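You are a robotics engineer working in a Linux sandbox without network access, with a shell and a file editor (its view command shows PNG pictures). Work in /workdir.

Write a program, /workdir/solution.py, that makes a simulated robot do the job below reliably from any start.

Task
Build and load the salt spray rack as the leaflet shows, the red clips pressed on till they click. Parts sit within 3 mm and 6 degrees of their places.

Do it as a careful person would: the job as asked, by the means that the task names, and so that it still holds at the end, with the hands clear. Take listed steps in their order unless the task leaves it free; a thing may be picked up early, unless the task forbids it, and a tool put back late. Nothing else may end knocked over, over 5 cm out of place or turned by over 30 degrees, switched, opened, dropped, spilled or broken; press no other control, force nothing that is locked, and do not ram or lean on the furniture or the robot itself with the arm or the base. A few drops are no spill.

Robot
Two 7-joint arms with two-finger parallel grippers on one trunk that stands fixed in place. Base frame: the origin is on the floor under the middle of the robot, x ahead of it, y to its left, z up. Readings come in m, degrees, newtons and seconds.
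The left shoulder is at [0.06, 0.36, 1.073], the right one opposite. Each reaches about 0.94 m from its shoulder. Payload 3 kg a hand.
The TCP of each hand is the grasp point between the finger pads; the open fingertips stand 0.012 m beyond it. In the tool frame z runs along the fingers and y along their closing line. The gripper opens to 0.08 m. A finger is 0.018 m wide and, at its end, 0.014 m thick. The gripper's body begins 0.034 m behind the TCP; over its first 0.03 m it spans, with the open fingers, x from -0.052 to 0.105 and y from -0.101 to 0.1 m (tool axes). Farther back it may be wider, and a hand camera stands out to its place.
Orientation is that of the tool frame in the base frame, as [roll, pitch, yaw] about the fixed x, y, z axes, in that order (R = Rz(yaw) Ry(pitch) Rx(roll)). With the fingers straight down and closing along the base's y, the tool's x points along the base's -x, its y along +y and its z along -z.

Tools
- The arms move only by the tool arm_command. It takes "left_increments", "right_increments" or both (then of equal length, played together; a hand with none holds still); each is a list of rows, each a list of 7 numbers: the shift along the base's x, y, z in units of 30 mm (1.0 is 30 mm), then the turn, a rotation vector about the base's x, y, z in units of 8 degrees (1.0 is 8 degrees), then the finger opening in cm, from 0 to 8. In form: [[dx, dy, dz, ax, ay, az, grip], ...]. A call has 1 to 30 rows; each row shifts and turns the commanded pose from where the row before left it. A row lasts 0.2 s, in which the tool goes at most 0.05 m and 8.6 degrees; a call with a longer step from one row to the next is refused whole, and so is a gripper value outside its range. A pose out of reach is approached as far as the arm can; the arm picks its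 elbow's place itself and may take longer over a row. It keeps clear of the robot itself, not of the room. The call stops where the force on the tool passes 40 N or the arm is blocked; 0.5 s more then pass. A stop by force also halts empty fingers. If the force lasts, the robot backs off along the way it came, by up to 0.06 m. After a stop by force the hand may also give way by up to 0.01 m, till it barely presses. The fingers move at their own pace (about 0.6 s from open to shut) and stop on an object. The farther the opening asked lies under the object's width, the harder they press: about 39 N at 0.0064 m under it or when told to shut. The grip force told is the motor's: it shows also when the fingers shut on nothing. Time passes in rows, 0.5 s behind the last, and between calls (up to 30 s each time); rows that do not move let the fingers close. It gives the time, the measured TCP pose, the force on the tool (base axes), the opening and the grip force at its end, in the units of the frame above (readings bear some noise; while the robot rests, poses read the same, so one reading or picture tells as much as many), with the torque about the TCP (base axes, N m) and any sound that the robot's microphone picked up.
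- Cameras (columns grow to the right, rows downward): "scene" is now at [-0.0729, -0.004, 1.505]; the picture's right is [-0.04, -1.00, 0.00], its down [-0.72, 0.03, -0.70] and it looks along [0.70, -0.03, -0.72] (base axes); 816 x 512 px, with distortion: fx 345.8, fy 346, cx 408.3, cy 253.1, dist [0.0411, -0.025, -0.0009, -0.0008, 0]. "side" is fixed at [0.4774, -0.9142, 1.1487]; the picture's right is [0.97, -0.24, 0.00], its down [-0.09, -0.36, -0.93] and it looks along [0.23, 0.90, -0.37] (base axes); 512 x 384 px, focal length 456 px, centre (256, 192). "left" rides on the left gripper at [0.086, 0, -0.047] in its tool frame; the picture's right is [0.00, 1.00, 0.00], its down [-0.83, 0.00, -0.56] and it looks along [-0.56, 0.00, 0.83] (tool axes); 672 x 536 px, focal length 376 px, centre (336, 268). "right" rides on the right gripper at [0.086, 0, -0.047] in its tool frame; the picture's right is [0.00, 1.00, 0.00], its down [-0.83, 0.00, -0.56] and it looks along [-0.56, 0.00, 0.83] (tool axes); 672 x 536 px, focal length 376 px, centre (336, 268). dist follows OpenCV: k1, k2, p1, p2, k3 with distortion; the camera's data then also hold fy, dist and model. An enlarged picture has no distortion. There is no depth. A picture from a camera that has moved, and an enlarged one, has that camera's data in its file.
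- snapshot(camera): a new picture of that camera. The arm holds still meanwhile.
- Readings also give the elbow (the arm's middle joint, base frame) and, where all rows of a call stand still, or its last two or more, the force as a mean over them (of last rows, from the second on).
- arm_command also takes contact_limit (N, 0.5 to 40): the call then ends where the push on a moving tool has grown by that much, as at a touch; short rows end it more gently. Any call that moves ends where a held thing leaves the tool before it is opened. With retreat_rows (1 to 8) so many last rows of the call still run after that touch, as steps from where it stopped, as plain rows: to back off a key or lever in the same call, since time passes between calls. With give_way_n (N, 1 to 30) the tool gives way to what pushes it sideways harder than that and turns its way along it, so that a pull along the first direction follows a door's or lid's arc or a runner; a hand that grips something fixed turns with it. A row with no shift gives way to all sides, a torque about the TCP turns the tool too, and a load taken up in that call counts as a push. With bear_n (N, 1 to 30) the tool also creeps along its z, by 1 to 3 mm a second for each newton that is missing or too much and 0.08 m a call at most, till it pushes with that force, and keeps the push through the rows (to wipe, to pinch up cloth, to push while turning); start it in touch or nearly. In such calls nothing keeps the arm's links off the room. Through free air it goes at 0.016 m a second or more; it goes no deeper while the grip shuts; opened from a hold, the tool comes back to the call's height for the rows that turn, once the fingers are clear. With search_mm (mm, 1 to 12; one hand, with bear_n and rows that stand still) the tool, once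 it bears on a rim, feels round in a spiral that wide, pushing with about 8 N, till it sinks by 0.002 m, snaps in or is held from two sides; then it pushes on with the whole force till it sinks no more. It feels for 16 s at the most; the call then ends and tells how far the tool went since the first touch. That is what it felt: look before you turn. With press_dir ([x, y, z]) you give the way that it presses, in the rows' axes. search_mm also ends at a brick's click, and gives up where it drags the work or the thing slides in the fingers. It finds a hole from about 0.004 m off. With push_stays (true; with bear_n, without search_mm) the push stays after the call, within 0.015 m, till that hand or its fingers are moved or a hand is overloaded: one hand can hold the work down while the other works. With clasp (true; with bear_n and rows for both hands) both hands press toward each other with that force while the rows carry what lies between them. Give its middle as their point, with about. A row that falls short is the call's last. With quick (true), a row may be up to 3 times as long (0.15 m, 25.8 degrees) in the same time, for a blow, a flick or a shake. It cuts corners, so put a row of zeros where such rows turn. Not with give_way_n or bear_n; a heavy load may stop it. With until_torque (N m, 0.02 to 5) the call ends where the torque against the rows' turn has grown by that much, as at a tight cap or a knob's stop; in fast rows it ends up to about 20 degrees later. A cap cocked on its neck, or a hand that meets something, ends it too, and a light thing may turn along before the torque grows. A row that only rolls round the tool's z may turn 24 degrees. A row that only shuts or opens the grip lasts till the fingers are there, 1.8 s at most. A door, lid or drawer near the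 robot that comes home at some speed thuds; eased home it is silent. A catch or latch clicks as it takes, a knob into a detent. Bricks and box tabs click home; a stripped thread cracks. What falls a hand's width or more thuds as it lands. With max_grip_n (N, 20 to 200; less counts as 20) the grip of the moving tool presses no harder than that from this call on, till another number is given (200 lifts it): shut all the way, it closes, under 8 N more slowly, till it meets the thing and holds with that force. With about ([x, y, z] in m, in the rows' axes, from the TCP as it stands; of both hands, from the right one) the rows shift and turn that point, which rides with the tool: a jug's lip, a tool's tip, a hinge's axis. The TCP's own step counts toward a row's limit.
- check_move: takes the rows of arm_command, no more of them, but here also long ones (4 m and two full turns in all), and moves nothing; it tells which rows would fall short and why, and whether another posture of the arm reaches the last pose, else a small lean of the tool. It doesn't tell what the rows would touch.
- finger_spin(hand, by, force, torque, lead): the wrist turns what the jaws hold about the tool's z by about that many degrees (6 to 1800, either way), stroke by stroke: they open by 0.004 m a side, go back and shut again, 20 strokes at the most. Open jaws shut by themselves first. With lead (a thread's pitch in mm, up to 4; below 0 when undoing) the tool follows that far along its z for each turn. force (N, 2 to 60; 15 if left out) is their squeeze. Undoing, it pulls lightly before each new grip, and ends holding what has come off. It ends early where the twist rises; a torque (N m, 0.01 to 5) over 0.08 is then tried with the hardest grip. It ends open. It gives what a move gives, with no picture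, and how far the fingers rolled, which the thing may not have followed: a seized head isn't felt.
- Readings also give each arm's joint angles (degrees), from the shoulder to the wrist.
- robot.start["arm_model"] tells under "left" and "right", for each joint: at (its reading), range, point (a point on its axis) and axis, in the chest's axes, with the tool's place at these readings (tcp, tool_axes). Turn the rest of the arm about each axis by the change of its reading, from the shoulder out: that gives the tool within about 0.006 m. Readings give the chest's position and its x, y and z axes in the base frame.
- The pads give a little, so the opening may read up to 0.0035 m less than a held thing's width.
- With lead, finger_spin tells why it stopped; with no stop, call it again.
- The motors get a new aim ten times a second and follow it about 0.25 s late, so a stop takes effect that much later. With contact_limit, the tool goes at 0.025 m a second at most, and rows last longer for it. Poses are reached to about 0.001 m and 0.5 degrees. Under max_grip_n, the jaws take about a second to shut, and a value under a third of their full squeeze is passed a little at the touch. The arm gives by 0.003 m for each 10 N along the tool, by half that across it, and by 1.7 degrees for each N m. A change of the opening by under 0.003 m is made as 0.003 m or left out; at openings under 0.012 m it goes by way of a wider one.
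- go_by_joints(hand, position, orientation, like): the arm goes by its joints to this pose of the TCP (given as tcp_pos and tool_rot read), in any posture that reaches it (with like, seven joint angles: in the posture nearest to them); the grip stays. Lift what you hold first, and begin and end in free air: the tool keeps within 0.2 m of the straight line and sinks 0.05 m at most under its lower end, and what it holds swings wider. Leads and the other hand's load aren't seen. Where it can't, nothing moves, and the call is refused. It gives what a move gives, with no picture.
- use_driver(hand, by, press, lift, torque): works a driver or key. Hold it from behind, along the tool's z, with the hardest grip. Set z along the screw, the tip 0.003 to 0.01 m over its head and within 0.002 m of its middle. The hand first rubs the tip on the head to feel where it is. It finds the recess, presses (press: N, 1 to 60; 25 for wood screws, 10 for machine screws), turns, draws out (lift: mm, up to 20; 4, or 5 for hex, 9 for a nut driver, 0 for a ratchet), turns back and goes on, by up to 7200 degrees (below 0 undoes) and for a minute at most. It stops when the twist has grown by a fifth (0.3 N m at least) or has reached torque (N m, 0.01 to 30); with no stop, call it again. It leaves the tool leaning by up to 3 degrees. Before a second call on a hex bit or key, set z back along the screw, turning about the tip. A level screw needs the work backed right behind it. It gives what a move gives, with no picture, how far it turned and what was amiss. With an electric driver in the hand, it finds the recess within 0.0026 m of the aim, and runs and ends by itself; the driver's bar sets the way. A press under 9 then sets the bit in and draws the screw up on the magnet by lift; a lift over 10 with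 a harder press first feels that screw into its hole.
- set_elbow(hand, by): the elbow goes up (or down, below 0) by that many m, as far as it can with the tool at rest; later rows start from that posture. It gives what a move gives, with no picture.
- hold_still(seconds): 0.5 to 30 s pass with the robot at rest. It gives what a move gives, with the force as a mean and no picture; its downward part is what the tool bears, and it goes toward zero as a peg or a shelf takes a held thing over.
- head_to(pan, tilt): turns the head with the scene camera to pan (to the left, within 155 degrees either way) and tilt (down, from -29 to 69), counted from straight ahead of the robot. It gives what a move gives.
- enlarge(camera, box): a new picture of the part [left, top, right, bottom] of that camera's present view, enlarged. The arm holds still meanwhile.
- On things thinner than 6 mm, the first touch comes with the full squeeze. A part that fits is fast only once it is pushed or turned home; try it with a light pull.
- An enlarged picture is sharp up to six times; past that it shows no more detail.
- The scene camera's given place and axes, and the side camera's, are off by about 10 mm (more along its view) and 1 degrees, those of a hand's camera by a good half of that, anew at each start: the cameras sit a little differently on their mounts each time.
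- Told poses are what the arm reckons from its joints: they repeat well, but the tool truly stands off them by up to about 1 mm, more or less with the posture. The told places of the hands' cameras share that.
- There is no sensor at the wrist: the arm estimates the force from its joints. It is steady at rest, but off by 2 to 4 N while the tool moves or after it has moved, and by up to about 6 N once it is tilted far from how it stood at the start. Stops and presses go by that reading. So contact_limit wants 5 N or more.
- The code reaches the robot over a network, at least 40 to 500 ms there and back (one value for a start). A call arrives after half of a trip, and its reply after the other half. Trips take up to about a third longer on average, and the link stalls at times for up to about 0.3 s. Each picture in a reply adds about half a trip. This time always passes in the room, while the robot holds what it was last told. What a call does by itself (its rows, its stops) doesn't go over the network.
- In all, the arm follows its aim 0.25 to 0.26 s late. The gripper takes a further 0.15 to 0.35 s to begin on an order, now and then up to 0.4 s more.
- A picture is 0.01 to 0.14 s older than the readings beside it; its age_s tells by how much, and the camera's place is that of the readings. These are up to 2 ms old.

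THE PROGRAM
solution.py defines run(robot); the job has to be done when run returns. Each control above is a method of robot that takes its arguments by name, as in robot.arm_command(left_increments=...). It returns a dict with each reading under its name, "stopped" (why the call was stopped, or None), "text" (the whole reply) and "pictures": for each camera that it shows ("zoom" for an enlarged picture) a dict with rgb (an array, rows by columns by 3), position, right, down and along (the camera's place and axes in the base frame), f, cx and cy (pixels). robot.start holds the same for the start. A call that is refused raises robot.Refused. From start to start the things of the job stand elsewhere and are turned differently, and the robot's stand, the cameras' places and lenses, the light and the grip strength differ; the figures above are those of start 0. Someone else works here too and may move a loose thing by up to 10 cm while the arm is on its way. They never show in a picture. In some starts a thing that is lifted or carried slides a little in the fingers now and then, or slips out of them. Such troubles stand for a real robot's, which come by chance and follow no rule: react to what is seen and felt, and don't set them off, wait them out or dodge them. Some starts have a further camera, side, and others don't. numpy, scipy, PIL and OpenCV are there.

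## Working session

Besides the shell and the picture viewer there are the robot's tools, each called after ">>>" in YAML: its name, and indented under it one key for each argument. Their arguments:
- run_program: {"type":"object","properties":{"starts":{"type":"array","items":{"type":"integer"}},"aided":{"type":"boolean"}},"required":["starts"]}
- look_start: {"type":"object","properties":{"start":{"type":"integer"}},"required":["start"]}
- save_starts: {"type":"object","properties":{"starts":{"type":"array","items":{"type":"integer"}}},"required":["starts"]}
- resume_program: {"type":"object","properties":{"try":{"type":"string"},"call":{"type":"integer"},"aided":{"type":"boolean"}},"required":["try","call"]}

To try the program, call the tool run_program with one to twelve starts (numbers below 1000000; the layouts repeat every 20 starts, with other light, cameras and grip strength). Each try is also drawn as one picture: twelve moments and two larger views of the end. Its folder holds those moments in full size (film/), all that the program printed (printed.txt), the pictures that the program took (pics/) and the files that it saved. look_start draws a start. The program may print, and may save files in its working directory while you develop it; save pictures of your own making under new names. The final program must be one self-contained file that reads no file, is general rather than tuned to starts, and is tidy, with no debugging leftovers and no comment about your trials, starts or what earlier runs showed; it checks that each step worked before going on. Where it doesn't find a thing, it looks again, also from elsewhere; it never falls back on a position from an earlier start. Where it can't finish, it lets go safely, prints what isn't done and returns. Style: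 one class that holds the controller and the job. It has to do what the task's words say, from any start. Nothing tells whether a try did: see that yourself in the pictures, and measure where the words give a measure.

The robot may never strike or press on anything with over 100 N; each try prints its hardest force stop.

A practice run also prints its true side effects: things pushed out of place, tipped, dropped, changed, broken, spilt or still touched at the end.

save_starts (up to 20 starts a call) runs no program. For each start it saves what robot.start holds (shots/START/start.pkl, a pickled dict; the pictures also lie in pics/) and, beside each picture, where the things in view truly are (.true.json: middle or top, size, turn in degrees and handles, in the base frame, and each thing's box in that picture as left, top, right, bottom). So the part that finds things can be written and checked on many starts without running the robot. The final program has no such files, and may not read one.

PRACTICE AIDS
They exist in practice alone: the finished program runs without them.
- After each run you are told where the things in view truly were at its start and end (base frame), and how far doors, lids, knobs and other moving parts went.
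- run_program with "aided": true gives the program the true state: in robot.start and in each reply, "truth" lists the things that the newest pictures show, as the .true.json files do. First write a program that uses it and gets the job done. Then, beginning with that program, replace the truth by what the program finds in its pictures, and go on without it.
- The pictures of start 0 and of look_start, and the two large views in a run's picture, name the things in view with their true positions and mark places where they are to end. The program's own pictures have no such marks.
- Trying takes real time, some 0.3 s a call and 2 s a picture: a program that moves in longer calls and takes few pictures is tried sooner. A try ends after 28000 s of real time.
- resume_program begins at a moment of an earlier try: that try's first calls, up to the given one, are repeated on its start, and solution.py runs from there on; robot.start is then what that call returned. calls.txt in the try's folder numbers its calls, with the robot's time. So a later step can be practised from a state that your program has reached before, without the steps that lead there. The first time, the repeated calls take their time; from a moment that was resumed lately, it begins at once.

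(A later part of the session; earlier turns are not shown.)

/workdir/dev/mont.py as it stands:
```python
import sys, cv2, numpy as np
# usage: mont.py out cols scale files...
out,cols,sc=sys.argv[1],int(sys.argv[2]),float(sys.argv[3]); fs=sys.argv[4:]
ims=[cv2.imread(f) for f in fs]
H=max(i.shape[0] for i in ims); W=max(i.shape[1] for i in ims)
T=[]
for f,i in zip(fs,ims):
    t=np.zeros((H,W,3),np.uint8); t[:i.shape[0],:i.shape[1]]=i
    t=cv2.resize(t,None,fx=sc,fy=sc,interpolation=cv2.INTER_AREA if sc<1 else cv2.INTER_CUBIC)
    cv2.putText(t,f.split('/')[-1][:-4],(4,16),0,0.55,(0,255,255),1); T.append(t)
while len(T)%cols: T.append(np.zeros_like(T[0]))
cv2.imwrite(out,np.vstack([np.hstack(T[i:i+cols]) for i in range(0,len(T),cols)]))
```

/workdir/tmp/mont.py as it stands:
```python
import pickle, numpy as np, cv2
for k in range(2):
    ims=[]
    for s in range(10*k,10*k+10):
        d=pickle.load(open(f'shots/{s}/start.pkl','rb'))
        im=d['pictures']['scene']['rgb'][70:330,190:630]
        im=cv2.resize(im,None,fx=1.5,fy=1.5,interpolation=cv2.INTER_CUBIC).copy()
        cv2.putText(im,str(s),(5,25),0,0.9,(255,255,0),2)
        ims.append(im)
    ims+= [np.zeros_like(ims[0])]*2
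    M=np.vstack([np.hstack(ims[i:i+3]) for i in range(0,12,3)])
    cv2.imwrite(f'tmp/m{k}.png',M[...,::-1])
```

View /workdir/tmp/a.png

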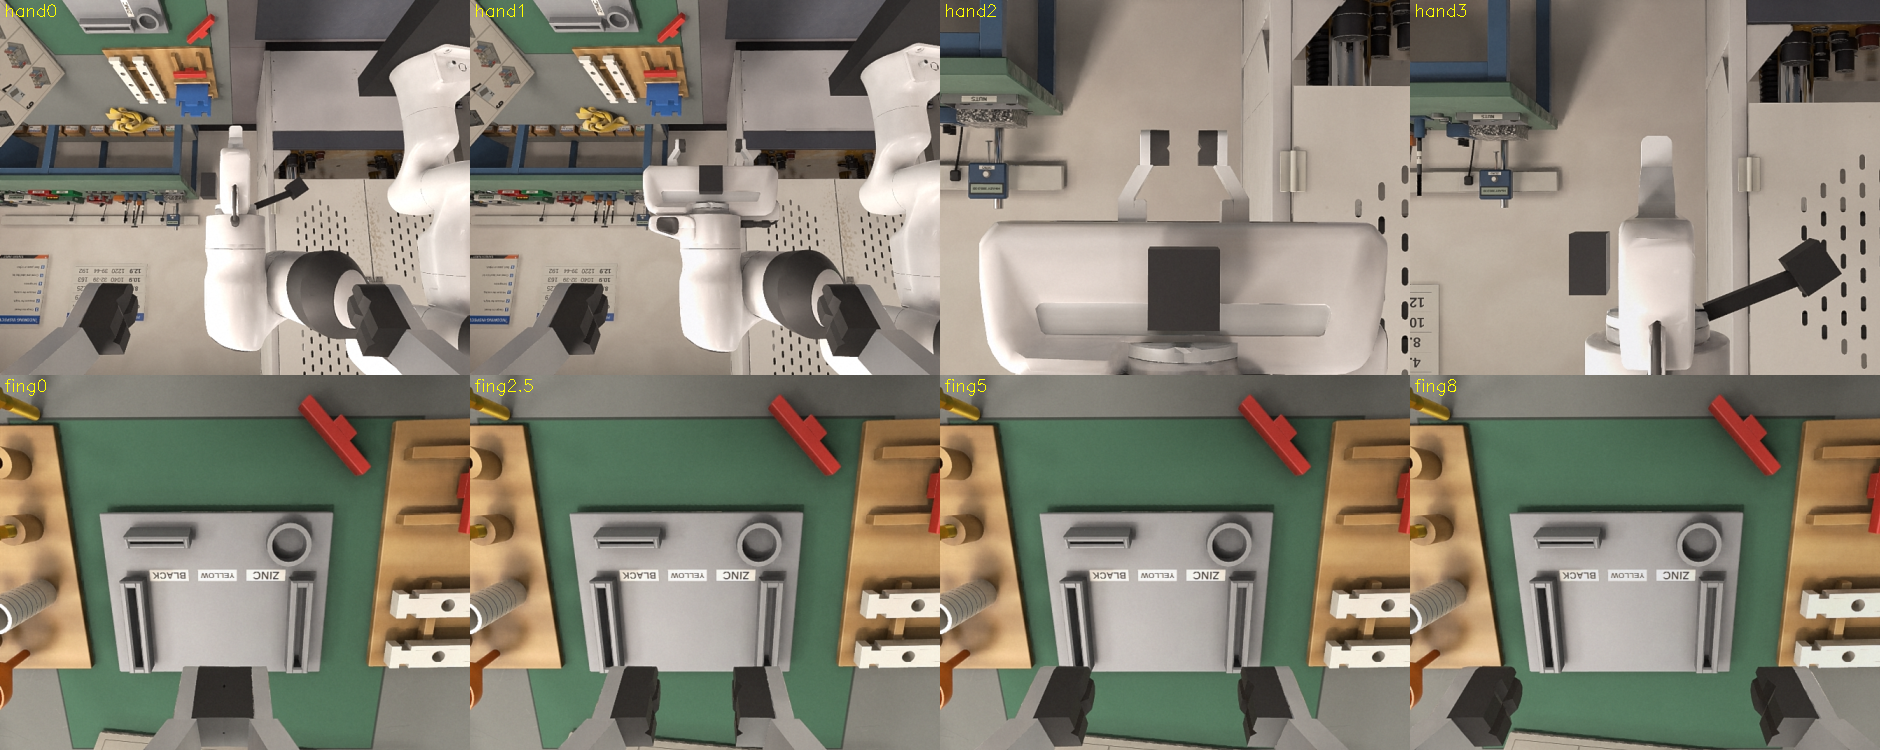

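View /workdir/tmp/b.png

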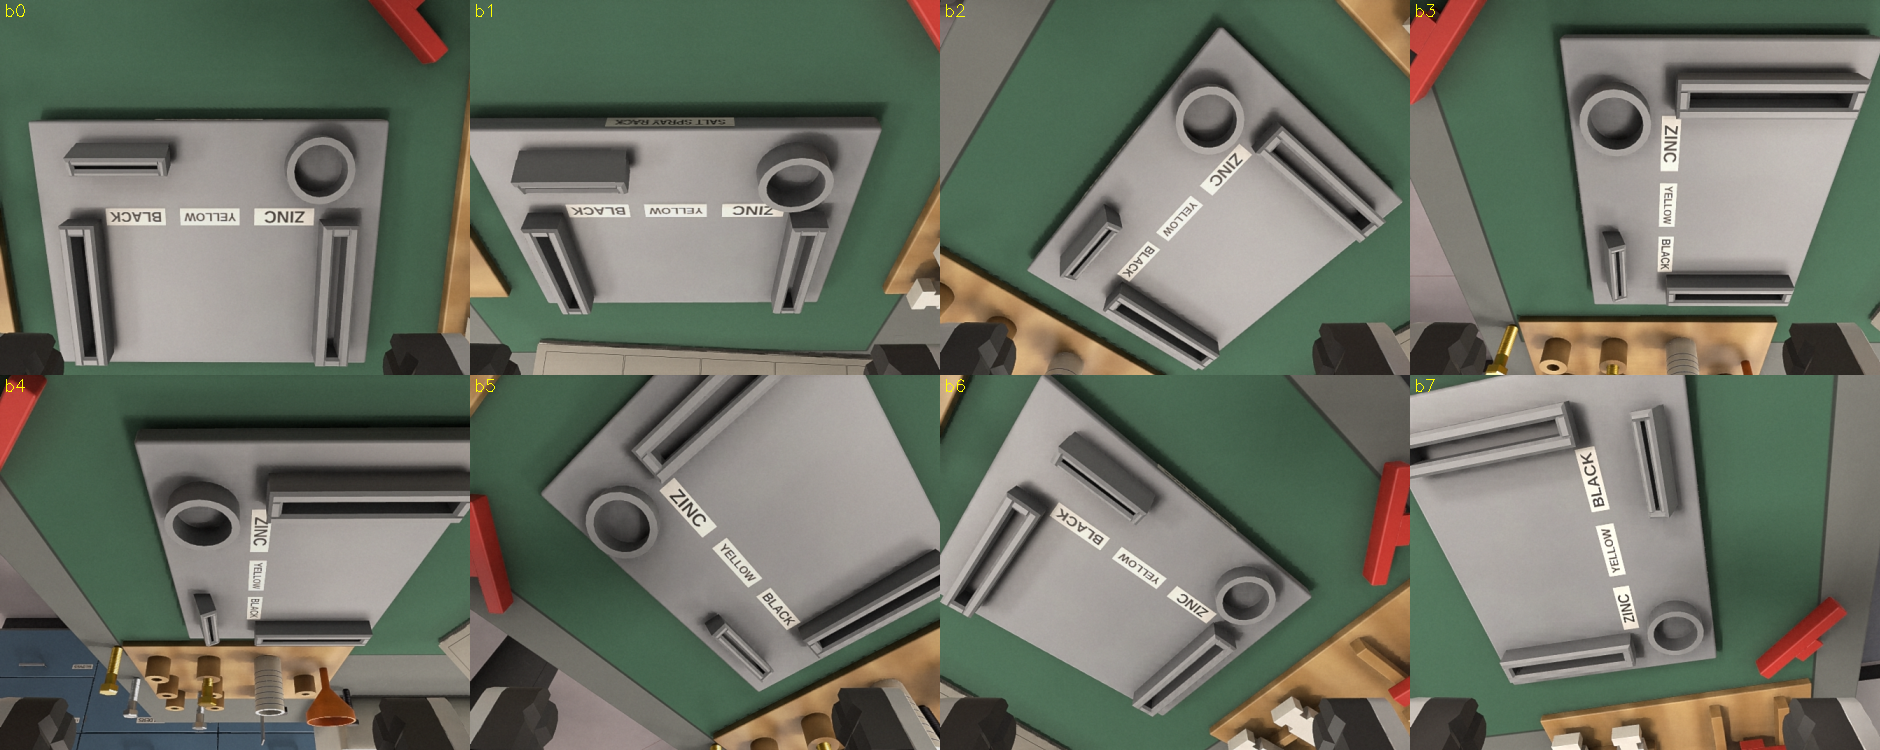

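```bash
cd /workdir; cat > dev/ba.py <<'E'
"""offline: SIFT bundle adjustment of the hand-eye pose, for measuring"""
import sys, json, glob, cv2, numpy as np, pickle
from scipy.spatial.transform import Rotation as Rot
from scipy.optimize import least_squares
def load(f):
    j=json.load(open(f[:-4]+'.json')); im=cv2.imread(f)[...,::-1]
    R=np.array([j['right'],j['down'],j['along']]).T; U,_,V=np.linalg.svd(R); R=U@V
    return dict(name=f.split('/')[-1][:-4],rgb=im,R=R,p=np.array(j['position']),f=j['f'],c=np.array([j['cx'],j['cy']]),j=j)
def corr(v,x):
    return dict(v,R=v['R']@Rot.from_rotvec(x[3:6]).as_matrix(),p=v['p']+v['R']@x[:3])
def ray(v,uv):
    d=np.c_[(np.atleast_2d(uv)-v['c'])/v['f'],np.ones(len(np.atleast_2d(uv)))]@v['R'].T
    return d/np.linalg.norm(d,axis=1,keepdims=True)
def proj(v,P):
    q=(np.atleast_2d(P)-v['p'])@v['R']; return q[:,:2]/q[:,2:]*v['f']+v['c']
def ortho(v,o,ex,ey,w,h,res=0.0002):
    xs=np.arange(-w/2,w/2,res); ys=np.arange(-h/2,h/2,res)
    P=np.array(o)+xs[None,:,None]*np.array(ex)+ys[:,None,None]*np.array(ey)
    uv=proj(v,P.reshape(-1,3)).reshape(len(ys),len(xs),2).astype(np.float32)
    return cv2.remap(v['rgb'],uv[...,0],uv[...,1],cv2.INTER_CUBIC)
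E
cd runs/004_start17; python3 ../../dev/mont.py ../../tmp/a.png 4 0.7 ch0.png bar0.png cl0.png cl1.png fun0.png fun1.png bolt0.png slot1.png fb0.png fb2.png sb0.png slot0.png
```

```text
(no output)
```

View /workdir/tmp/a.png

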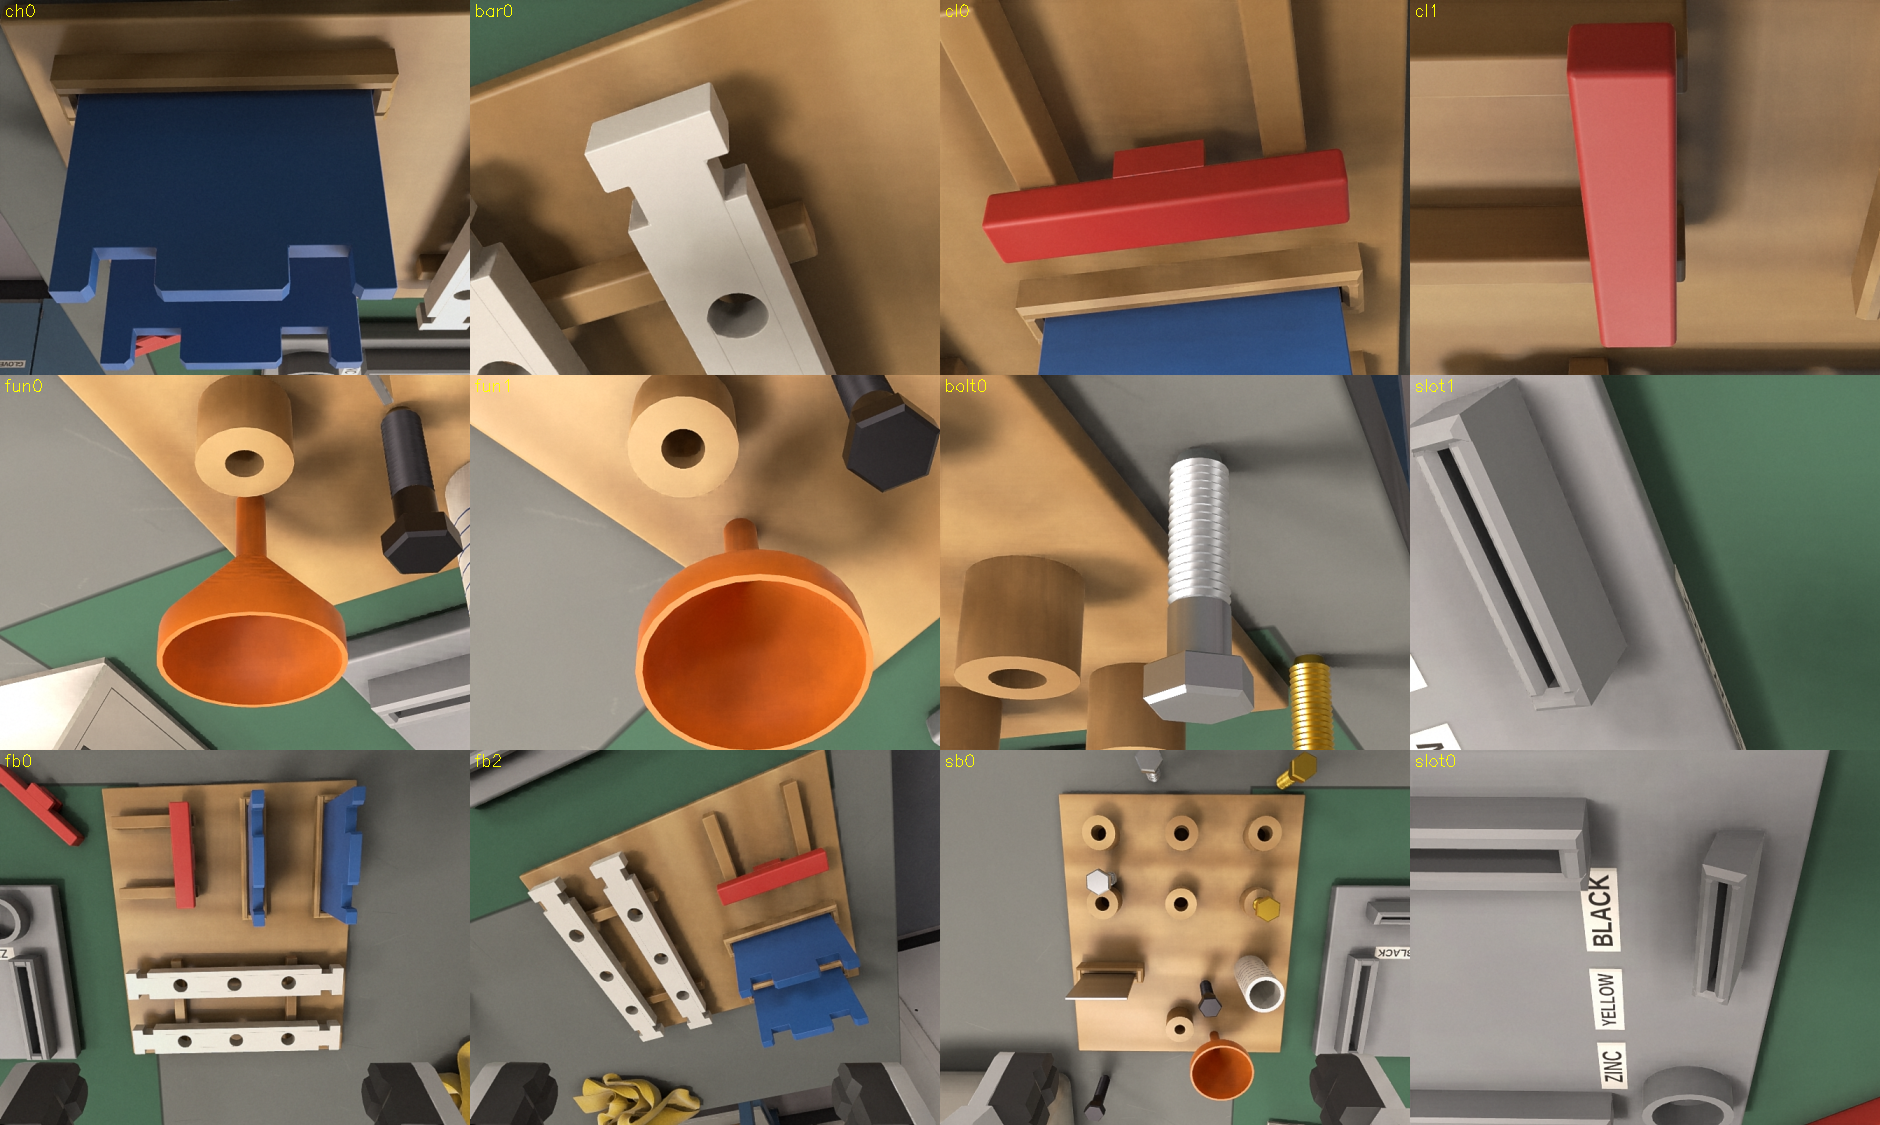

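```bash
cd /workdir; mkdir -p src; cat > src/a_geom.py <<'E'
"""Builds and loads the salt spray rack as its leaflet shows.

Every part is known by its shape. The hand cameras find each part and measure its pose by fitting
the shape's edges to the pictures. A planner picks the hand and the grip that can take the part
from where it lies to its place; where no single grip can, it puts the part down in between.
"""
from itertools import product
from types import SimpleNamespace as Record

import cv2
import numpy as np
from scipy import ndimage
from scipy.spatial import ConvexHull
from scipy.spatial.transform import Rotation

MM = 0.001
DEG = np.pi / 180
X, Y, Z = np.eye(3)
HANDS = ("left", "right")


# ---------------------------------------------------------------------------------------------
# Poses: 4 x 4 matrices, single or stacked
# ---------------------------------------------------------------------------------------------

def pose(at=(0, 0, 0), axes=np.eye(3)):
    at, axes = np.asarray(at, float), np.asarray(axes, float)
    out = np.zeros(np.broadcast_shapes(at.shape[:-1], axes.shape[:-2]) + (4, 4))
    out[..., :3, :3], out[..., :3, 3], out[..., 3, 3] = axes, at, 1
    return out


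def turn(axis, degrees):
    """The pose turned about an axis through the origin."""
    return pose(axes=Rotation.from_rotvec(np.multiply.outer(degrees, axis) * DEG).as_matrix())


def inverse(a):
    back = np.swapaxes(a[..., :3, :3], -1, -2)
    return pose(-(back @ a[..., :3, 3:])[..., 0], back)


def carry(a, points):
    """Points of a pose's own frame, in the outer frame."""
    points = np.asarray(points, float)
    shift = a[..., :3, 3] if points.ndim == 1 else a[..., None, :3, 3]
    return points @ np.swapaxes(a[..., :3, :3], -1, -2) + shift


def nudged(a, step):
    """A pose shifted by step[:3] and turned about its origin by step[3:], in the outer axes."""
    return pose(a[:3, 3] + step[:3], Rotation.from_rotvec(step[3:]).as_matrix() @ a[:3, :3])


def between(a, b):
    """The step that nudges pose a into pose b."""
    spin = Rotation.from_matrix(b[..., :3, :3] @ np.swapaxes(a[..., :3, :3], -1, -2)).as_rotvec()
    return np.concatenate([b[..., :3, 3] - a[..., :3, 3], spin], -1)


def norm(v):
    return np.linalg.norm(v, axis=-1)


def unit(v):
    return v / np.maximum(norm(v), 1e-12)[..., None]


# ---------------------------------------------------------------------------------------------
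# Shapes: unions of convex pieces, given in mm
# ---------------------------------------------------------------------------------------------

def box(x, y, z):
    """Corners of a box; each side is a (low, high) pair, or one size about zero."""
    sides = [(-s / 2, s / 2) if np.isscalar(s) else s for s in (x, y, z)]
    return np.array(list(product(*sides)), float)


def lathe(profile, sides=32, at=(0, 0)):
    """Corners of a body turned about z from (radius, z) pairs."""
    a = (np.arange(sides) + 0.0) * 2 * np.pi / sides
    return np.array([(at[0] + r * c, at[1] + r * s, z) for r, z in profile
                     for c, s in zip(np.cos(a), np.sin(a))])


def outline(corners, facing):
    """A closed line drawn on a face: the rim of a hole or of a label."""
    corners = np.asarray(corners, float) * MM
    return [(a, b, facing, facing) for a, b in zip(corners, np.roll(corners, -1, 0))]


def convex_piece(corners):
    points = np.asarray(corners, float) * MM
    hull = ConvexHull(points)
    edges = []
    for i, face in enumerate(hull.simplices):
        for k, j in enumerate(hull.neighbors[i]):
            n1, n2 = hull.equations[i, :3], hull.equations[j, :3]
            if i < j and n1 @ n2 < 0.9999:
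                edges.append((*points[np.delete(face, k)], n1, n2))
    planes = np.unique(hull.equations.round(7), axis=0)
    return Record(normals=planes[:, :3], offsets=planes[:, 3], edges=edges, faces=points[hull.simplices],
                  low=points.min(0), high=points.max(0))


def depth_outside(pieces, points, reach):
    """How far points lie outside some convex pieces (below zero: inside), up to reach."""
    out = np.full(len(points), reach)
    for piece in pieces:
        near = np.flatnonzero(((points > piece.low - reach) & (points < piece.high + reach)).all(1))
        out[near] = np.minimum(out[near], (points[near] @ piece.normals.T + piece.offsets).max(1))
    return out


def shape(solids, lines=(), step=2):
    """A shape with its convex pieces, points along its edges and points on its skin."""
    pieces = [convex_piece(s) for s in solids]
    rows = []
    for a, b, n1, n2 in [e for p in pieces for e in p.edges] + list(lines):
        count = max(1, round(norm(b - a) / (step * MM)))
        rows += [(a + (b - a) * (i + 0.5) / count, unit(b - a), n1, n2) for i in range(count)]
    at, along, n1, n2 = np.array(rows).transpose(1, 0, 2)
    bend = (n1 * n2).sum(1)
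    across = unit(n1 - bend[:, None] * n2), unit(n2 - bend[:, None] * n1)
    probes = n1 - across[1], n2 - across[0], n1 + across[1], n2 + across[0]
    bare = np.all([depth_outside(pieces, at + 0.1 * MM * p, MM) > 0 for p in probes], 0)
    edges = Record(at=at[bare], along=along[bare], n1=n1[bare], n2=n2[bare],
                   sharp=((bend < 0.85) | (bend > 0.99995))[bare])

    faces = np.concatenate([p.faces for p in pieces])
    area = norm(np.cross(faces[:, 1] - faces[:, 0], faces[:, 2] - faces[:, 0])) / 2
    random = np.random.default_rng(0)
    chosen = random.choice(len(faces), 600, p=area / area.sum())
    skin = np.einsum("nk,nkd->nd", random.dirichlet((1, 1, 1), len(chosen)), faces[chosen])
    skin = skin[depth_outside(pieces, skin, MM) > -0.01 * MM]
    corners = np.concatenate(solids) * MM
    return Record(pieces=pieces, edges=edges, skin=skin, corners=corners[ConvexHull(corners).vertices],
                  low=corners.min(0), high=corners.max(0))


def gaps(points, things, reach):
    """How far each point stays from the nearest of some things, up to reach."""
    flat = points.reshape(-1, 3)
    out = np.full(len(flat), reach)
    for thing in things:
        ends = carry(thing.pose, thing.shape.corners)
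        near = np.flatnonzero(((flat > ends.min(0) - reach) & (flat < ends.max(0) + reach)).all(1))
        if len(near):
            local = carry(inverse(thing.pose), flat[near])
            out[near] = np.minimum(out[near], depth_outside(thing.shape.pieces, local, reach))
    return out.reshape(points.shape[:-1])


def hidden(points, eye, things, grow):
    """Which points have one of the things, grown a little, between them and the eye."""
    out = np.zeros(len(points), bool)
    for thing in things:
        back = inverse(thing.pose)
        local, origin = carry(back, points), carry(back, eye)
        rays = unit(local - origin)
        for piece in thing.shape.pieces:
            middle = (piece.low + piece.high) / 2 - origin
            radius = norm(piece.high - piece.low) / 2 + 2 * abs(grow)
            near = np.flatnonzero(~out & (middle @ middle - (rays @ middle) ** 2 < radius ** 2))
            if len(near):
                a = local[near] @ piece.normals.T + piece.offsets - grow
                b = piece.normals @ origin + piece.offsets - grow
                t = a / np.where(a == b, 1e-12, a - b)
                enter, leave = np.where(a >= b, t, 0).max(1), np.where(a < b, t, 1).min(1)
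                out[near] = enter < leave
    return out
E
cat > src/c_vision.py <<'E'


# ---------------------------------------------------------------------------------------------
# Pictures: fitting the edges of a shape
# ---------------------------------------------------------------------------------------------

def make_view(picture, fingers=()):
    """A picture with its camera's pose and the strength of its edges in every direction."""
    axes = np.array([picture["right"], picture["down"], picture["along"]]).T
    told = pose(picture["position"], Rotation.from_matrix(axes).as_matrix())
    rgb = cv2.GaussianBlur(picture["rgb"].astype(np.float32), (0, 0), 1.0)
    light = np.log(rgb + 40)
    gx, gy = (cv2.Sobel(light, cv2.CV_32F, *d, scale=1 / 8) for d in ((1, 0), (0, 1)))
    slant = np.dstack([(gx * gx - gy * gy).sum(2), 2 * (gx * gy).sum(2)])
    grain = np.sqrt(np.percentile(norm(slant[::3, ::3]), 40))
    return Record(rgb=rgb, slant=slant, faint=max(0.008, 3 * grain), told=told, camera=told,
                  f=picture["f"], centre=np.array([picture["cx"], picture["cy"]]) - 0.5,
                  size=np.array(rgb.shape[1::-1]), fingers=list(fingers))


def project(view, points):
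    """Pixels and depths of points."""
    local = (points - view.camera[:3, 3]) @ view.camera[:3, :3]
    depth = np.maximum(local[..., 2], 0.01)
    return local[..., :2] / depth[..., None] * view.f + view.centre, depth


def in_frame(view, pixels, border=3):
    return ((pixels > border) & (pixels < view.size - 1 - border)).all(-1)


def sample(image, pixels):
    """Values of an image at a two-dimensional array of pixels; zero outside."""
    return cv2.remap(image, pixels.astype(np.float32), None, cv2.INTER_LINEAR)


def seen_edges(view, form, where, others=()):
    """The points on the edges of a shape that a view shows, with their normals in the picture."""
    edges, eye = form.edges, view.camera[:3, 3]
    sight = unit(carry(inverse(where), eye) - edges.at)
    c1, c2 = (sight * edges.n1).sum(1), (sight * edges.n2).sum(1)
    rim = c1 * c2 < 0
    keep = np.flatnonzero((rim | edges.sharp & (np.maximum(c1, c2) > 0.15))
                          & (np.abs((sight * edges.along).sum(1)) < 0.95))
    points = carry(where, edges.at[keep])
    show = in_frame(view, project(view, points)[0])
    show &= ~hidden(points, eye, [Record(shape=form, pose=where)], -0.03 * MM)
    show &= ~hidden(points, eye, others, 0.3 * MM) & ~hidden(points, eye, view.fingers, 1.2 * MM)
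    keep, points = keep[show], points[show]
    pixels, depth = project(view, points)
    along = unit(project(view, points + 0.1 * MM * edges.along[keep] @ where[:3, :3].T)[0] - pixels)
    return Record(at=edges.at[keep], pixels=pixels, normal=along[:, ::-1] * (1, -1),
                  scale=view.f / depth, rim=rim[keep])


def find_edges(view, seen, reach):
    """For each point, the strongest edges across it within reach: offsets in pixels, and trust."""
    span = int(np.clip(reach * seen.scale.mean(), 4, 90))
    steps = np.arange(-span, span + 1)
    nx, ny = seen.normal.T[:, :, None]
    line = seen.pixels[:, None] + steps[:, None] * seen.normal[:, None]
    side = (seen.normal[:, ::-1] * (1, -1))[:, None]
    slant = np.mean([sample(view.slant, line + k * side) for k in (-2, 0, 2)], 0)
    power = np.sqrt(np.maximum(slant[..., 0] * (nx * nx - ny * ny) + slant[..., 1] * 2 * nx * ny, 0))
    before, here, after = power[:, :-2], power[:, 1:-1], power[:, 2:]
    peaks = np.where((here >= before) & (here > after) & (here > view.faint), here, 0)
    best = np.argsort(-peaks, 1)[:, :5]
    before, here, after, peaks = (np.take_along_axis(a, best, 1) for a in (before, here, after, peaks))
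    offsets = steps[1:-1][best] + (after - before) / np.maximum(4 * here - 2 * before - 2 * after, 1e-9)
    return np.where(peaks > 0, offsets, 1e3), peaks / (peaks + 4 * view.faint)


def edge_terms(view, seen, found, where, blur):
    """Residuals of a shape's edge points, their weights, and how they follow a shift of the points."""
    offsets, trust = found
    points = carry(where, seen.at)
    pixels, depth = project(view, points)
    misses = offsets - ((pixels - seen.pixels) * seen.normal).sum(1)[:, None]
    sigma = np.maximum(blur * seen.scale, 0.8)
    votes = trust * np.exp(-0.5 * (misses / sigma[:, None]) ** 2)
    best = votes.argmax(1)[:, None]
    miss, vote = (np.take_along_axis(a, best, 1)[:, 0] for a in (misses, votes))
    pull = np.c_[seen.normal * view.f, -((pixels - view.centre) * seen.normal).sum(1)] / depth[:, None]
    return points, miss, vote / (votes.sum(1) + 0.15) / sigma ** 2, pull @ view.camera[:3, :3].T


def fit(views, form, start, reach, others=(), slack=None, rests=None):
    """The pose near start at which a shape's edges best meet those of the views.

    slack holds the expected errors of start, as a shift and a turn in start's own axes; rests, if
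    given, tells the height of a pose over what bears it. Returns the pose and the share of the
    visible edges that the pictures confirm."""
    slack = np.repeat([2 * reach, 0.3], 3) if slack is None else np.asarray(slack)
    hold = np.kron(np.eye(2), start[:3, :3].T) / slack[:, None]
    where = start
    while True:
        looks = [(v, seen_edges(v, form, where, others)) for v in views]
        looks = [(v, s, find_edges(v, s, reach)) for v, s in looks if len(s.at) > 5]
        if not looks:
            return start, 0.0
        for blur in reach * np.array([0.6, 0.5, 0.4, 0.3, 0.25]):
            matrix, vector = hold.T @ hold, hold.T @ hold @ between(where, start)
            for view, seen, found in looks:
                points, miss, weight, pull = edge_terms(view, seen, found, where, blur)
                slope = np.c_[pull, np.cross(points - where[:3, 3], pull)]
                weight = weight * min(1, 40 / len(weight))
                matrix += slope.T @ (slope * weight[:, None])
                vector += slope.T @ (miss * weight)
            if rests:
                slope = np.r_[Z, 0, 0, 0] / (0.5 * MM)
                matrix += np.outer(slope, slope)
                vector -= slope * rests(where) / (0.5 * MM)
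            where = nudged(where, np.linalg.solve(matrix, vector))
        if reach < 1.5 * MM:
            return where, support(views, form, where, others)
        reach *= 0.55


def support(views, form, where, others=()):
    """The share of a shape's visible edges that have an edge of the picture right beside them."""
    hits, count = 0, 0
    for view in views:
        seen = seen_edges(view, form, where, others)
        if len(seen.at) > 5:
            offsets, _ = find_edges(view, seen, 1.5 * MM)
            weight = np.where(seen.rim, 1, 0.4)
            hits += weight @ (np.abs(offsets).min(1) < np.maximum(0.7 * MM * seen.scale, 1.2))
            count += weight.sum()
    return hits / (count + 10)


def fit_mount(views, form, start, mount):
    """How a hand's camera truly sits (against its told pose), from views of one level shape."""
    hold = np.diag(1 / np.r_[0.05, 0.05, 0.01, 1e-4, 1e-4, 0.3, [6 * MM] * 3, [0.7 * DEG] * 3] ** 2)
    where = start
    for reach in MM * np.array([12, 8, 5, 3, 2, 1.3, 1]):
        for view in views:
            view.camera = view.told @ mount
        looks = [(v, seen_edges(v, form, where)) for v in views]
        looks = [(v, s, find_edges(v, s, reach)) for v, s in looks if len(s.at) > 5]
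        for blur in reach * np.array([0.6, 0.5, 0.4, 0.3, 0.25]):
            matrix, vector = hold.copy(), hold @ np.r_[between(where, start), between(mount, np.eye(4))]
            for view, seen, found in looks:
                view.camera = view.told @ mount
                points, miss, weight, pull = edge_terms(view, seen, found, where, blur)
                axes = view.told[:3, :3]
                slope = np.c_[pull, np.cross(points - where[:3, 3], pull),
                              -pull @ axes, -np.cross(points - view.camera[:3, 3], pull) @ axes]
                weight = weight * min(1, 40 / len(weight))
                matrix += slope.T @ (slope * weight[:, None])
                vector += slope.T @ (miss * weight)
            step = np.linalg.solve(matrix, vector)
            where, mount = nudged(where, step[:6]), nudged(mount, step[6:])
    for view in views:
        view.camera = view.told @ mount
    return mount, where
E
cat > dev/util.py <<'E'
import json, cv2, numpy as np, glob, os, sys
def build(names=None):
    src=''.join(open(f).read() for f in sorted(glob.glob('/workdir/src/*.py')) if names is None or os.path.basename(f)[0] in names)
    return src
def loadpic(f):
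    j=json.load(open(f[:-4]+'.json')); j['rgb']=cv2.imread(f)[...,::-1].copy(); return j
def draw(S,view,things,scale=1,col=(0,255,0),others=()):
    im=np.clip(view.raw if hasattr(view,'raw') else view.rgb,0,255).astype(np.uint8)[...,::-1].copy()
    im=cv2.resize(im,None,fx=scale,fy=scale,interpolation=cv2.INTER_CUBIC)
    for form,where in things:
        s=S['seen_edges'](view,form,where,others)
        for p in s.pixels: cv2.circle(im,tuple(np.round(((p+0.5)*scale-0.5)*16).astype(int)),12,col,-1,cv2.LINE_AA,4)
    return im
def ortho(S,view,where,ex,ey,o,w,h,res=0.2,grid=10):
    """rectified picture of a plane of a shape's frame; mm"""
    xs=np.arange(-w/2,w/2,res)+res/2; ys=np.arange(-h/2,h/2,res)+res/2
    P=(np.array(o)+xs[None,:,None]*np.array(ex)+ys[:,None,None]*np.array(ey))/1000
    uv,_=S['project'](view,S['carry'](where,P.reshape(-1,3)))
    im=cv2.remap(np.ascontiguousarray(view.raw),uv.reshape(len(ys),len(xs),2).astype(np.float32),None,cv2.INTER_CUBIC)[...,::-1].copy()
    ov=im.copy(); ox=np.dot(o,ex); oy=np.dot(o,ey); sx=np.sum(ex); sy=np.sum(ey)
    if grid:
      for g in np.arange(-400,401,grid):
        u=int(round((g-ox+w/2)/res-0.5)); v=int(round((g-oy+h/2)/res-0.5))
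        cv2.line(ov,(u,0),(u,im.shape[0]),(255,255,0),1); cv2.line(ov,(0,v),(im.shape[1],v),(255,255,0),1)
        cv2.putText(im,'%g'%(g*sx),(u+2,10),0,0.35,(0,0,255),1); cv2.putText(ov,'%g'%(g*sx),(u+2,10),0,0.35,(0,0,255),1)
        cv2.putText(im,'%g'%(g*sy),(0,v-2),0,0.35,(0,0,255),1); cv2.putText(ov,'%g'%(g*sy),(0,v-2),0,0.35,(0,0,255),1)
    return cv2.addWeighted(im,0.65,ov,0.35,0)
def tile(ims,cols,out,sc=1):
    H=max(i.shape[0] for i in ims); W=max(i.shape[1] for i in ims); T=[]
    for i in ims:
        t=np.zeros((H,W,3),np.uint8); t[:i.shape[0],:i.shape[1]]=i; T.append(t)
    while len(T)%cols: T.append(np.zeros_like(T[0]))
    M=np.vstack([np.hstack(T[i:i+cols]) for i in range(0,len(T),cols)])
    if sc!=1: M=cv2.resize(M,None,fx=sc,fy=sc,interpolation=cv2.INTER_AREA)
    cv2.imwrite(out,M)
E
cat > dev/m1.py <<'E'
from util import *
S={}; exec(build('ac'),S); globals().update(S)
def V(n,run='004_start17'):
    p=loadpic(f'/workdir/runs/{run}/{n}.png'); v=make_view(p); v.raw=p['rgb']; return v
views=[V(f'b{i}') for i in range(8)]+[V('fing8')]
for th in (10,11,12,13,14,15,16):
    form=shape([box(180,230,(0,th))],step=4)
    m,w=fit_mount(views,form,pose((0.79,0.1,0.74)),np.eye(4))
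    print(th,np.round(between(np.eye(4),m)*[1e3,1e3,1e3,57.3,57.3,57.3],2),np.round(between(np.eye(4),w)*[1e3,1e3,1e3,57.3,57.3,57.3],2),support(views,form,w))
E
cd dev; time python3 m1.py
```

```text
10 [ 3.47  0.27  7.2   0.35 -0.24  0.03] [ 7.9052e+02  9.9980e+01  7.4394e+02 -0.0000e+00 -0.0000e+00  7.0000e-02] 0.9002339927674965
11 [ 3.59  0.37  6.74  0.34 -0.27  0.07] [ 7.9057e+02  9.9960e+01  7.4341e+02 -0.0000e+00  0.0000e+00  3.0000e-02] 0.9030925651345055
12 [ 3.5   0.51  5.94  0.29 -0.25  0.04] [ 7.9062e+02  9.9970e+01  7.4327e+02 -0.0000e+00 -0.0000e+00  5.0000e-02] 0.9019275577208219
13 [ 3.42  0.55  5.63  0.28 -0.23  0.01] [ 7.9064e+02  9.9980e+01  7.4257e+02  0.0000e+00 -0.0000e+00  8.0000e-02] 0.8827578902774836
14 [ 3.56 -0.16  7.24  0.31 -0.26  0.05] [ 7.9060e+02  9.9930e+01  7.3975e+02 -0.0000e+00  0.0000e+00  3.0000e-02] 0.8889006008221777
15 [ 3.56 -0.04  6.89  0.3  -0.26  0.07] [ 7.9062e+02  9.9910e+01  7.3910e+02 -0.0000e+00  0.0000e+00  1.0000e-02] 0.8812058606514179
16 [ 3.61 -0.1   6.98  0.3  -0.28  0.1 ] [ 7.9062e+02  9.9890e+01  7.3801e+02 -0.0000e+00  0.0000e+00 -2.0000e-02] 0.8308048883270125
real	0m1.866s
user	0m1.680s
sys	0m0.185s
```

```bash
cd /workdir/dev; cat > m2.py <<'E'
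from util import *
S={}; exec(build('ac'),S); globals().update(S)
def V(n,run='004_start17'):
    p=loadpic(f'/workdir/runs/{run}/{n}.png'); v=make_view(p); v.raw=p['rgb']; return v
views=[V(f'b{i}') for i in range(8)]+[V('fing8')]
form=shape([box(180,230,(0,14))],step=4)
m,w=fit_mount(views,form,pose((0.79,0.1,0.74)),np.eye(4))
ims=[ortho(S,views[i],w,X,-Y,(0,0,z),200,240,0.3) for i,z in((0,14),(0,32),(6,32))]
tile(ims,3,'../tmp/a.png')
E
python3 m2.py
```

```text
(no output)
```

View /workdir/tmp/a.png

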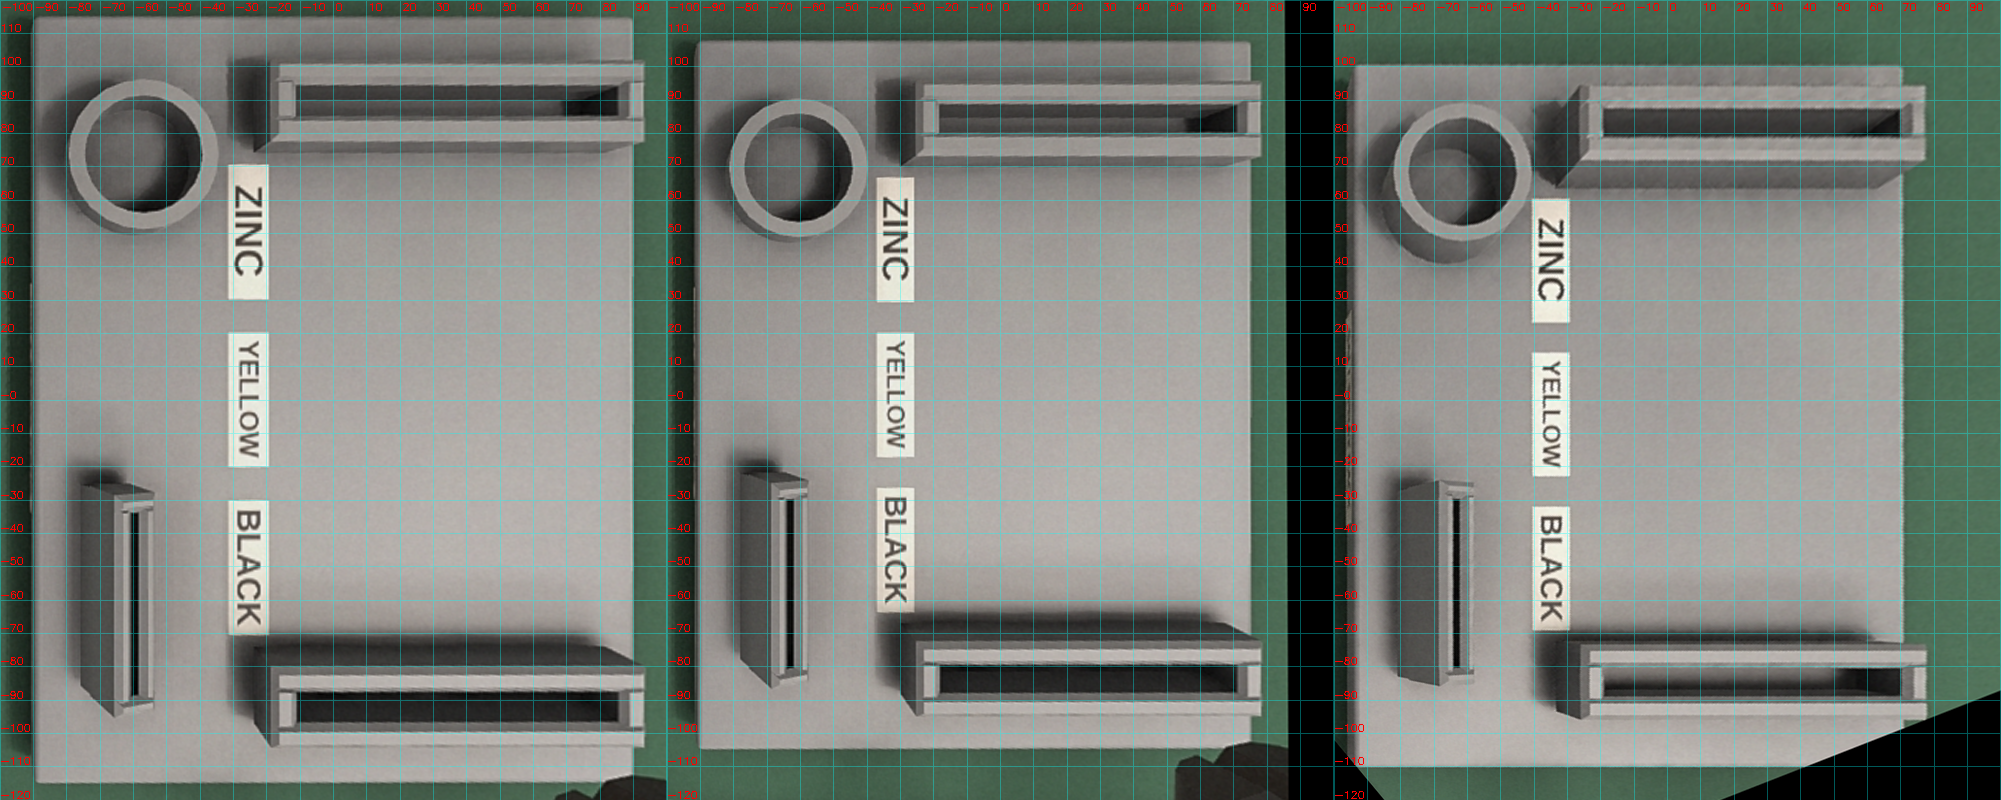

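```bash
cd /workdir/dev; cat >> util.py <<'E'
def tomo(S,views,where,fn,us,vs,ts,px=None):
    """fn(u,v,t)->points (mm), lines run along t; returns picture of summed edge power and peaks"""
    U,Vv,T=np.meshgrid(us,vs,ts,indexing='xy')
    P=np.stack(fn(U,Vv,T),-1)/1000; P2=np.stack(fn(U,Vv,T+0.01),-1)/1000
    acc=0
    for v in views:
        a,_=S['project'](v,S['carry'](where,P.reshape(-1,3))); b,_=S['project'](v,S['carry'](where,P2.reshape(-1,3)))
        d=S['unit'](b-a); a=a.reshape(-1,len(ts),2); d=d.reshape(-1,len(ts),2)
        s=np.concatenate([S['sample'](v.slant,a[i:i+30000]) for i in range(0,len(a),30000)]); nx,ny=d[...,1],-d[...,0]
        p=np.sqrt(np.maximum(s[...,0]*(nx*nx-ny*ny)+s[...,1]*2*nx*ny,0)).mean(1).reshape(len(vs),len(us))
        from scipy import ndimage as nd
        acc=acc+np.clip(p/(nd.maximum_filter(p,9)+0.01),0,1)**3
    from scipy import ndimage as nd
    acc=acc/len(views)
    pk=np.argwhere((acc==nd.maximum_filter(acc,7))); pk=sorted(pk,key=lambda q:-acc[tuple(q)])[:14]
    print([(round(us[j],2).item(),round(vs[i],2).item(),round(float(acc[i,j]),2)) for i,j in pk])
    im=cv2.applyColorMap((acc/acc.max()*255).astype(np.uint8)[::-1],cv2.COLORMAP_INFERNO)
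    k=px or 500/len(vs); im=cv2.resize(im,None,fx=k,fy=k,interpolation=cv2.INTER_LINEAR)
    for g in range(-200,200,5):
        u=int((g-us[0])/(us[1]-us[0])*k+k/2); w=im.shape[0]-int((g-vs[0])/(vs[1]-vs[0])*k+k/2)
        cv2.putText(im,str(g),(u,12),0,0.4,(255,255,255),1); cv2.line(im,(u,0),(u,20),(255,255,255)); cv2.putText(im,str(g),(0,w-2),0,0.4,(255,255,255),1); cv2.line(im,(0,w),(20,w),(255,255,255))
    return im
E
cat > m2.py <<'E'
from util import *
S={}; exec(build('ac'),S); globals().update(S)
def V(n,run='004_start17'):
    p=loadpic(f'/workdir/runs/{run}/{n}.png'); v=make_view(p); v.raw=p['rgb']; return v
views=[V(f'b{i}') for i in range(8)]+[V('fing8')]
lab=[l for y in (-50,0,50) for l in outline([(-31.5,y-20,14.3),(-19.5,y-20,14.3),(-19.5,y+20,14.3),(-31.5,y+20,14.3)],Z)]
form=shape([box(180,230,(0,14))],step=4)
m,w=fit_mount(views,form,pose((0.79,0.1,0.74)),np.eye(4))
A=np.arange
ims=[tomo(S,views,w,lambda u,v,t:(t,u,v),A(68,100,.15),A(10,40,.15),A(0,40,4.)),
 tomo(S,views,w,lambda u,v,t:(t,u,v),A(-100,-68,.15),A(10,40,.15),A(0,40,4.)),
 tomo(S,views,w,lambda u,v,t:(u,t,v),A(-80,-48,.15),A(10,40,.15),A(-75,-35,4.)),
 tomo(S,views,w,lambda u,v,t:(u,t,v),A(-36,-4,.15),A(10,40,.15),np.r_[A(81,88,1.),-A(81,88,1.)]),
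 tomo(S,views,w,lambda u,v,t:(u,t,v),A(58,94,.15),A(10,40,.15),np.r_[A(81,88,1.),-A(81,88,1.)]),
 tomo(S,views,w,lambda u,v,t:(u,t,v),A(-40,-10,.15),A(5,25,.15),A(-15,15,3.)),]
tile(ims,3,'../tmp/a.png',0.8)
for z in A(28,36,1.):
  for r in (16.5,17,17.5):
    f=shape([box(1,1,1)],outline(lathe([(r,0)]),Z)+outline(lathe([(r+4,0)]),Z))
    p,s=fit(views,f,w@pose((-0.059,0.07,z/1000)),3*MM,slack=[.01,.01,.01,1e-4,1e-4,1e-4])
    if z==32: print(z,r,np.round((inverse(w)@p)[:3,3]*1000,2),s)
E
python3 m2.py
```

```text
[(89.45, 29.2, 0.83), (79.25, 31.15, 0.79), (95.0, 30.85, 0.76), (81.05, 29.2, 0.64), (83.6, 18.55, 0.58), (96.65, 36.7, 0.58), (83.6, 14.2, 0.56), (73.55, 29.65, 0.56), (84.95, 16.15, 0.55), (95.15, 10.0, 0.54), (83.9, 13.45, 0.54), (80.9, 25.9, 0.53), (99.65, 15.55, 0.52), (96.8, 28.9, 0.52)]
[(-89.35, 28.75, 0.85), (-80.65, 29.8, 0.83), (-73.45, 28.9, 0.81), (-91.15, 30.85, 0.77), (-75.25, 31.0, 0.72), (-71.2, 13.15, 0.66), (-69.55, 16.3, 0.62), (-73.15, 15.25, 0.61), (-78.85, 32.5, 0.57), (-90.85, 27.4, 0.57), (-74.65, 10.0, 0.56), (-72.4, 37.9, 0.55), (-94.15, 24.55, 0.55), (-73.75, 18.7, 0.54)]
[(-64.4, 32.95, 0.81), (-62.3, 31.15, 0.77), (-62.3, 31.9, 0.76), (-69.35, 34.0, 0.68), (-59.75, 32.65, 0.68), (-62.9, 26.8, 0.61), (-79.25, 16.3, 0.59), (-60.8, 24.25, 0.59), (-58.55, 27.1, 0.59), (-60.65, 23.05, 0.57), (-80.0, 12.25, 0.56), (-62.9, 35.65, 0.55), (-79.85, 13.15, 0.55), (-64.25, 19.75, 0.55)]
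[(-17.25, 29.2, 0.77), (-22.8, 30.7, 0.74), (-24.75, 29.05, 0.71), (-31.05, 14.5, 0.61), (-25.65, 32.65, 0.56), (-30.15, 10.75, 0.56), (-31.2, 18.25, 0.56), (-30.9, 16.15, 0.56), (-30.9, 16.9, 0.55), (-28.2, 11.65, 0.55), (-29.25, 13.0, 0.54), (-28.35, 16.6, 0.51), (-27.15, 15.4, 0.49), (-28.65, 10.0, 0.47)]
[(80.05, 29.8, 0.74), (75.7, 30.1, 0.68), (73.45, 28.75, 0.62), (72.55, 29.8, 0.62), (73.3, 33.1, 0.57), (71.8, 30.85, 0.56), (70.3, 32.8, 0.48), (92.35, 11.05, 0.41), (91.45, 12.1, 0.4), (67.45, 36.4, 0.32), (85.6, 21.4, 0.32), (62.35, 39.25, 0.29), (84.7, 15.7, 0.28), (79.75, 24.7, 0.27)]
[(-19.9, 15.05, 0.79), (-32.2, 15.35, 0.76), (-28.9, 14.9, 0.71), (-22.9, 14.9, 0.56), (-32.95, 18.5, 0.47), (-31.9, 12.05, 0.42), (-19.3, 11.45, 0.41), (-23.35, 17.45, 0.41), (-21.85, 8.45, 0.41), (-24.1, 18.8, 0.4), (-21.7, 20.45, 0.38), (-30.55, 10.7, 0.37), (-28.6, 11.9, 0.37), (-30.7, 20.75, 0.36)]
32.0 16.5 [-60.31  70.38  28.9 ] 0.7827403482210449
32.0 17 [-60.23  70.35  28.68] 0.7108251324753976
32.0 17.5 [-59.66  70.21  28.12] 0.44890234670704016
```

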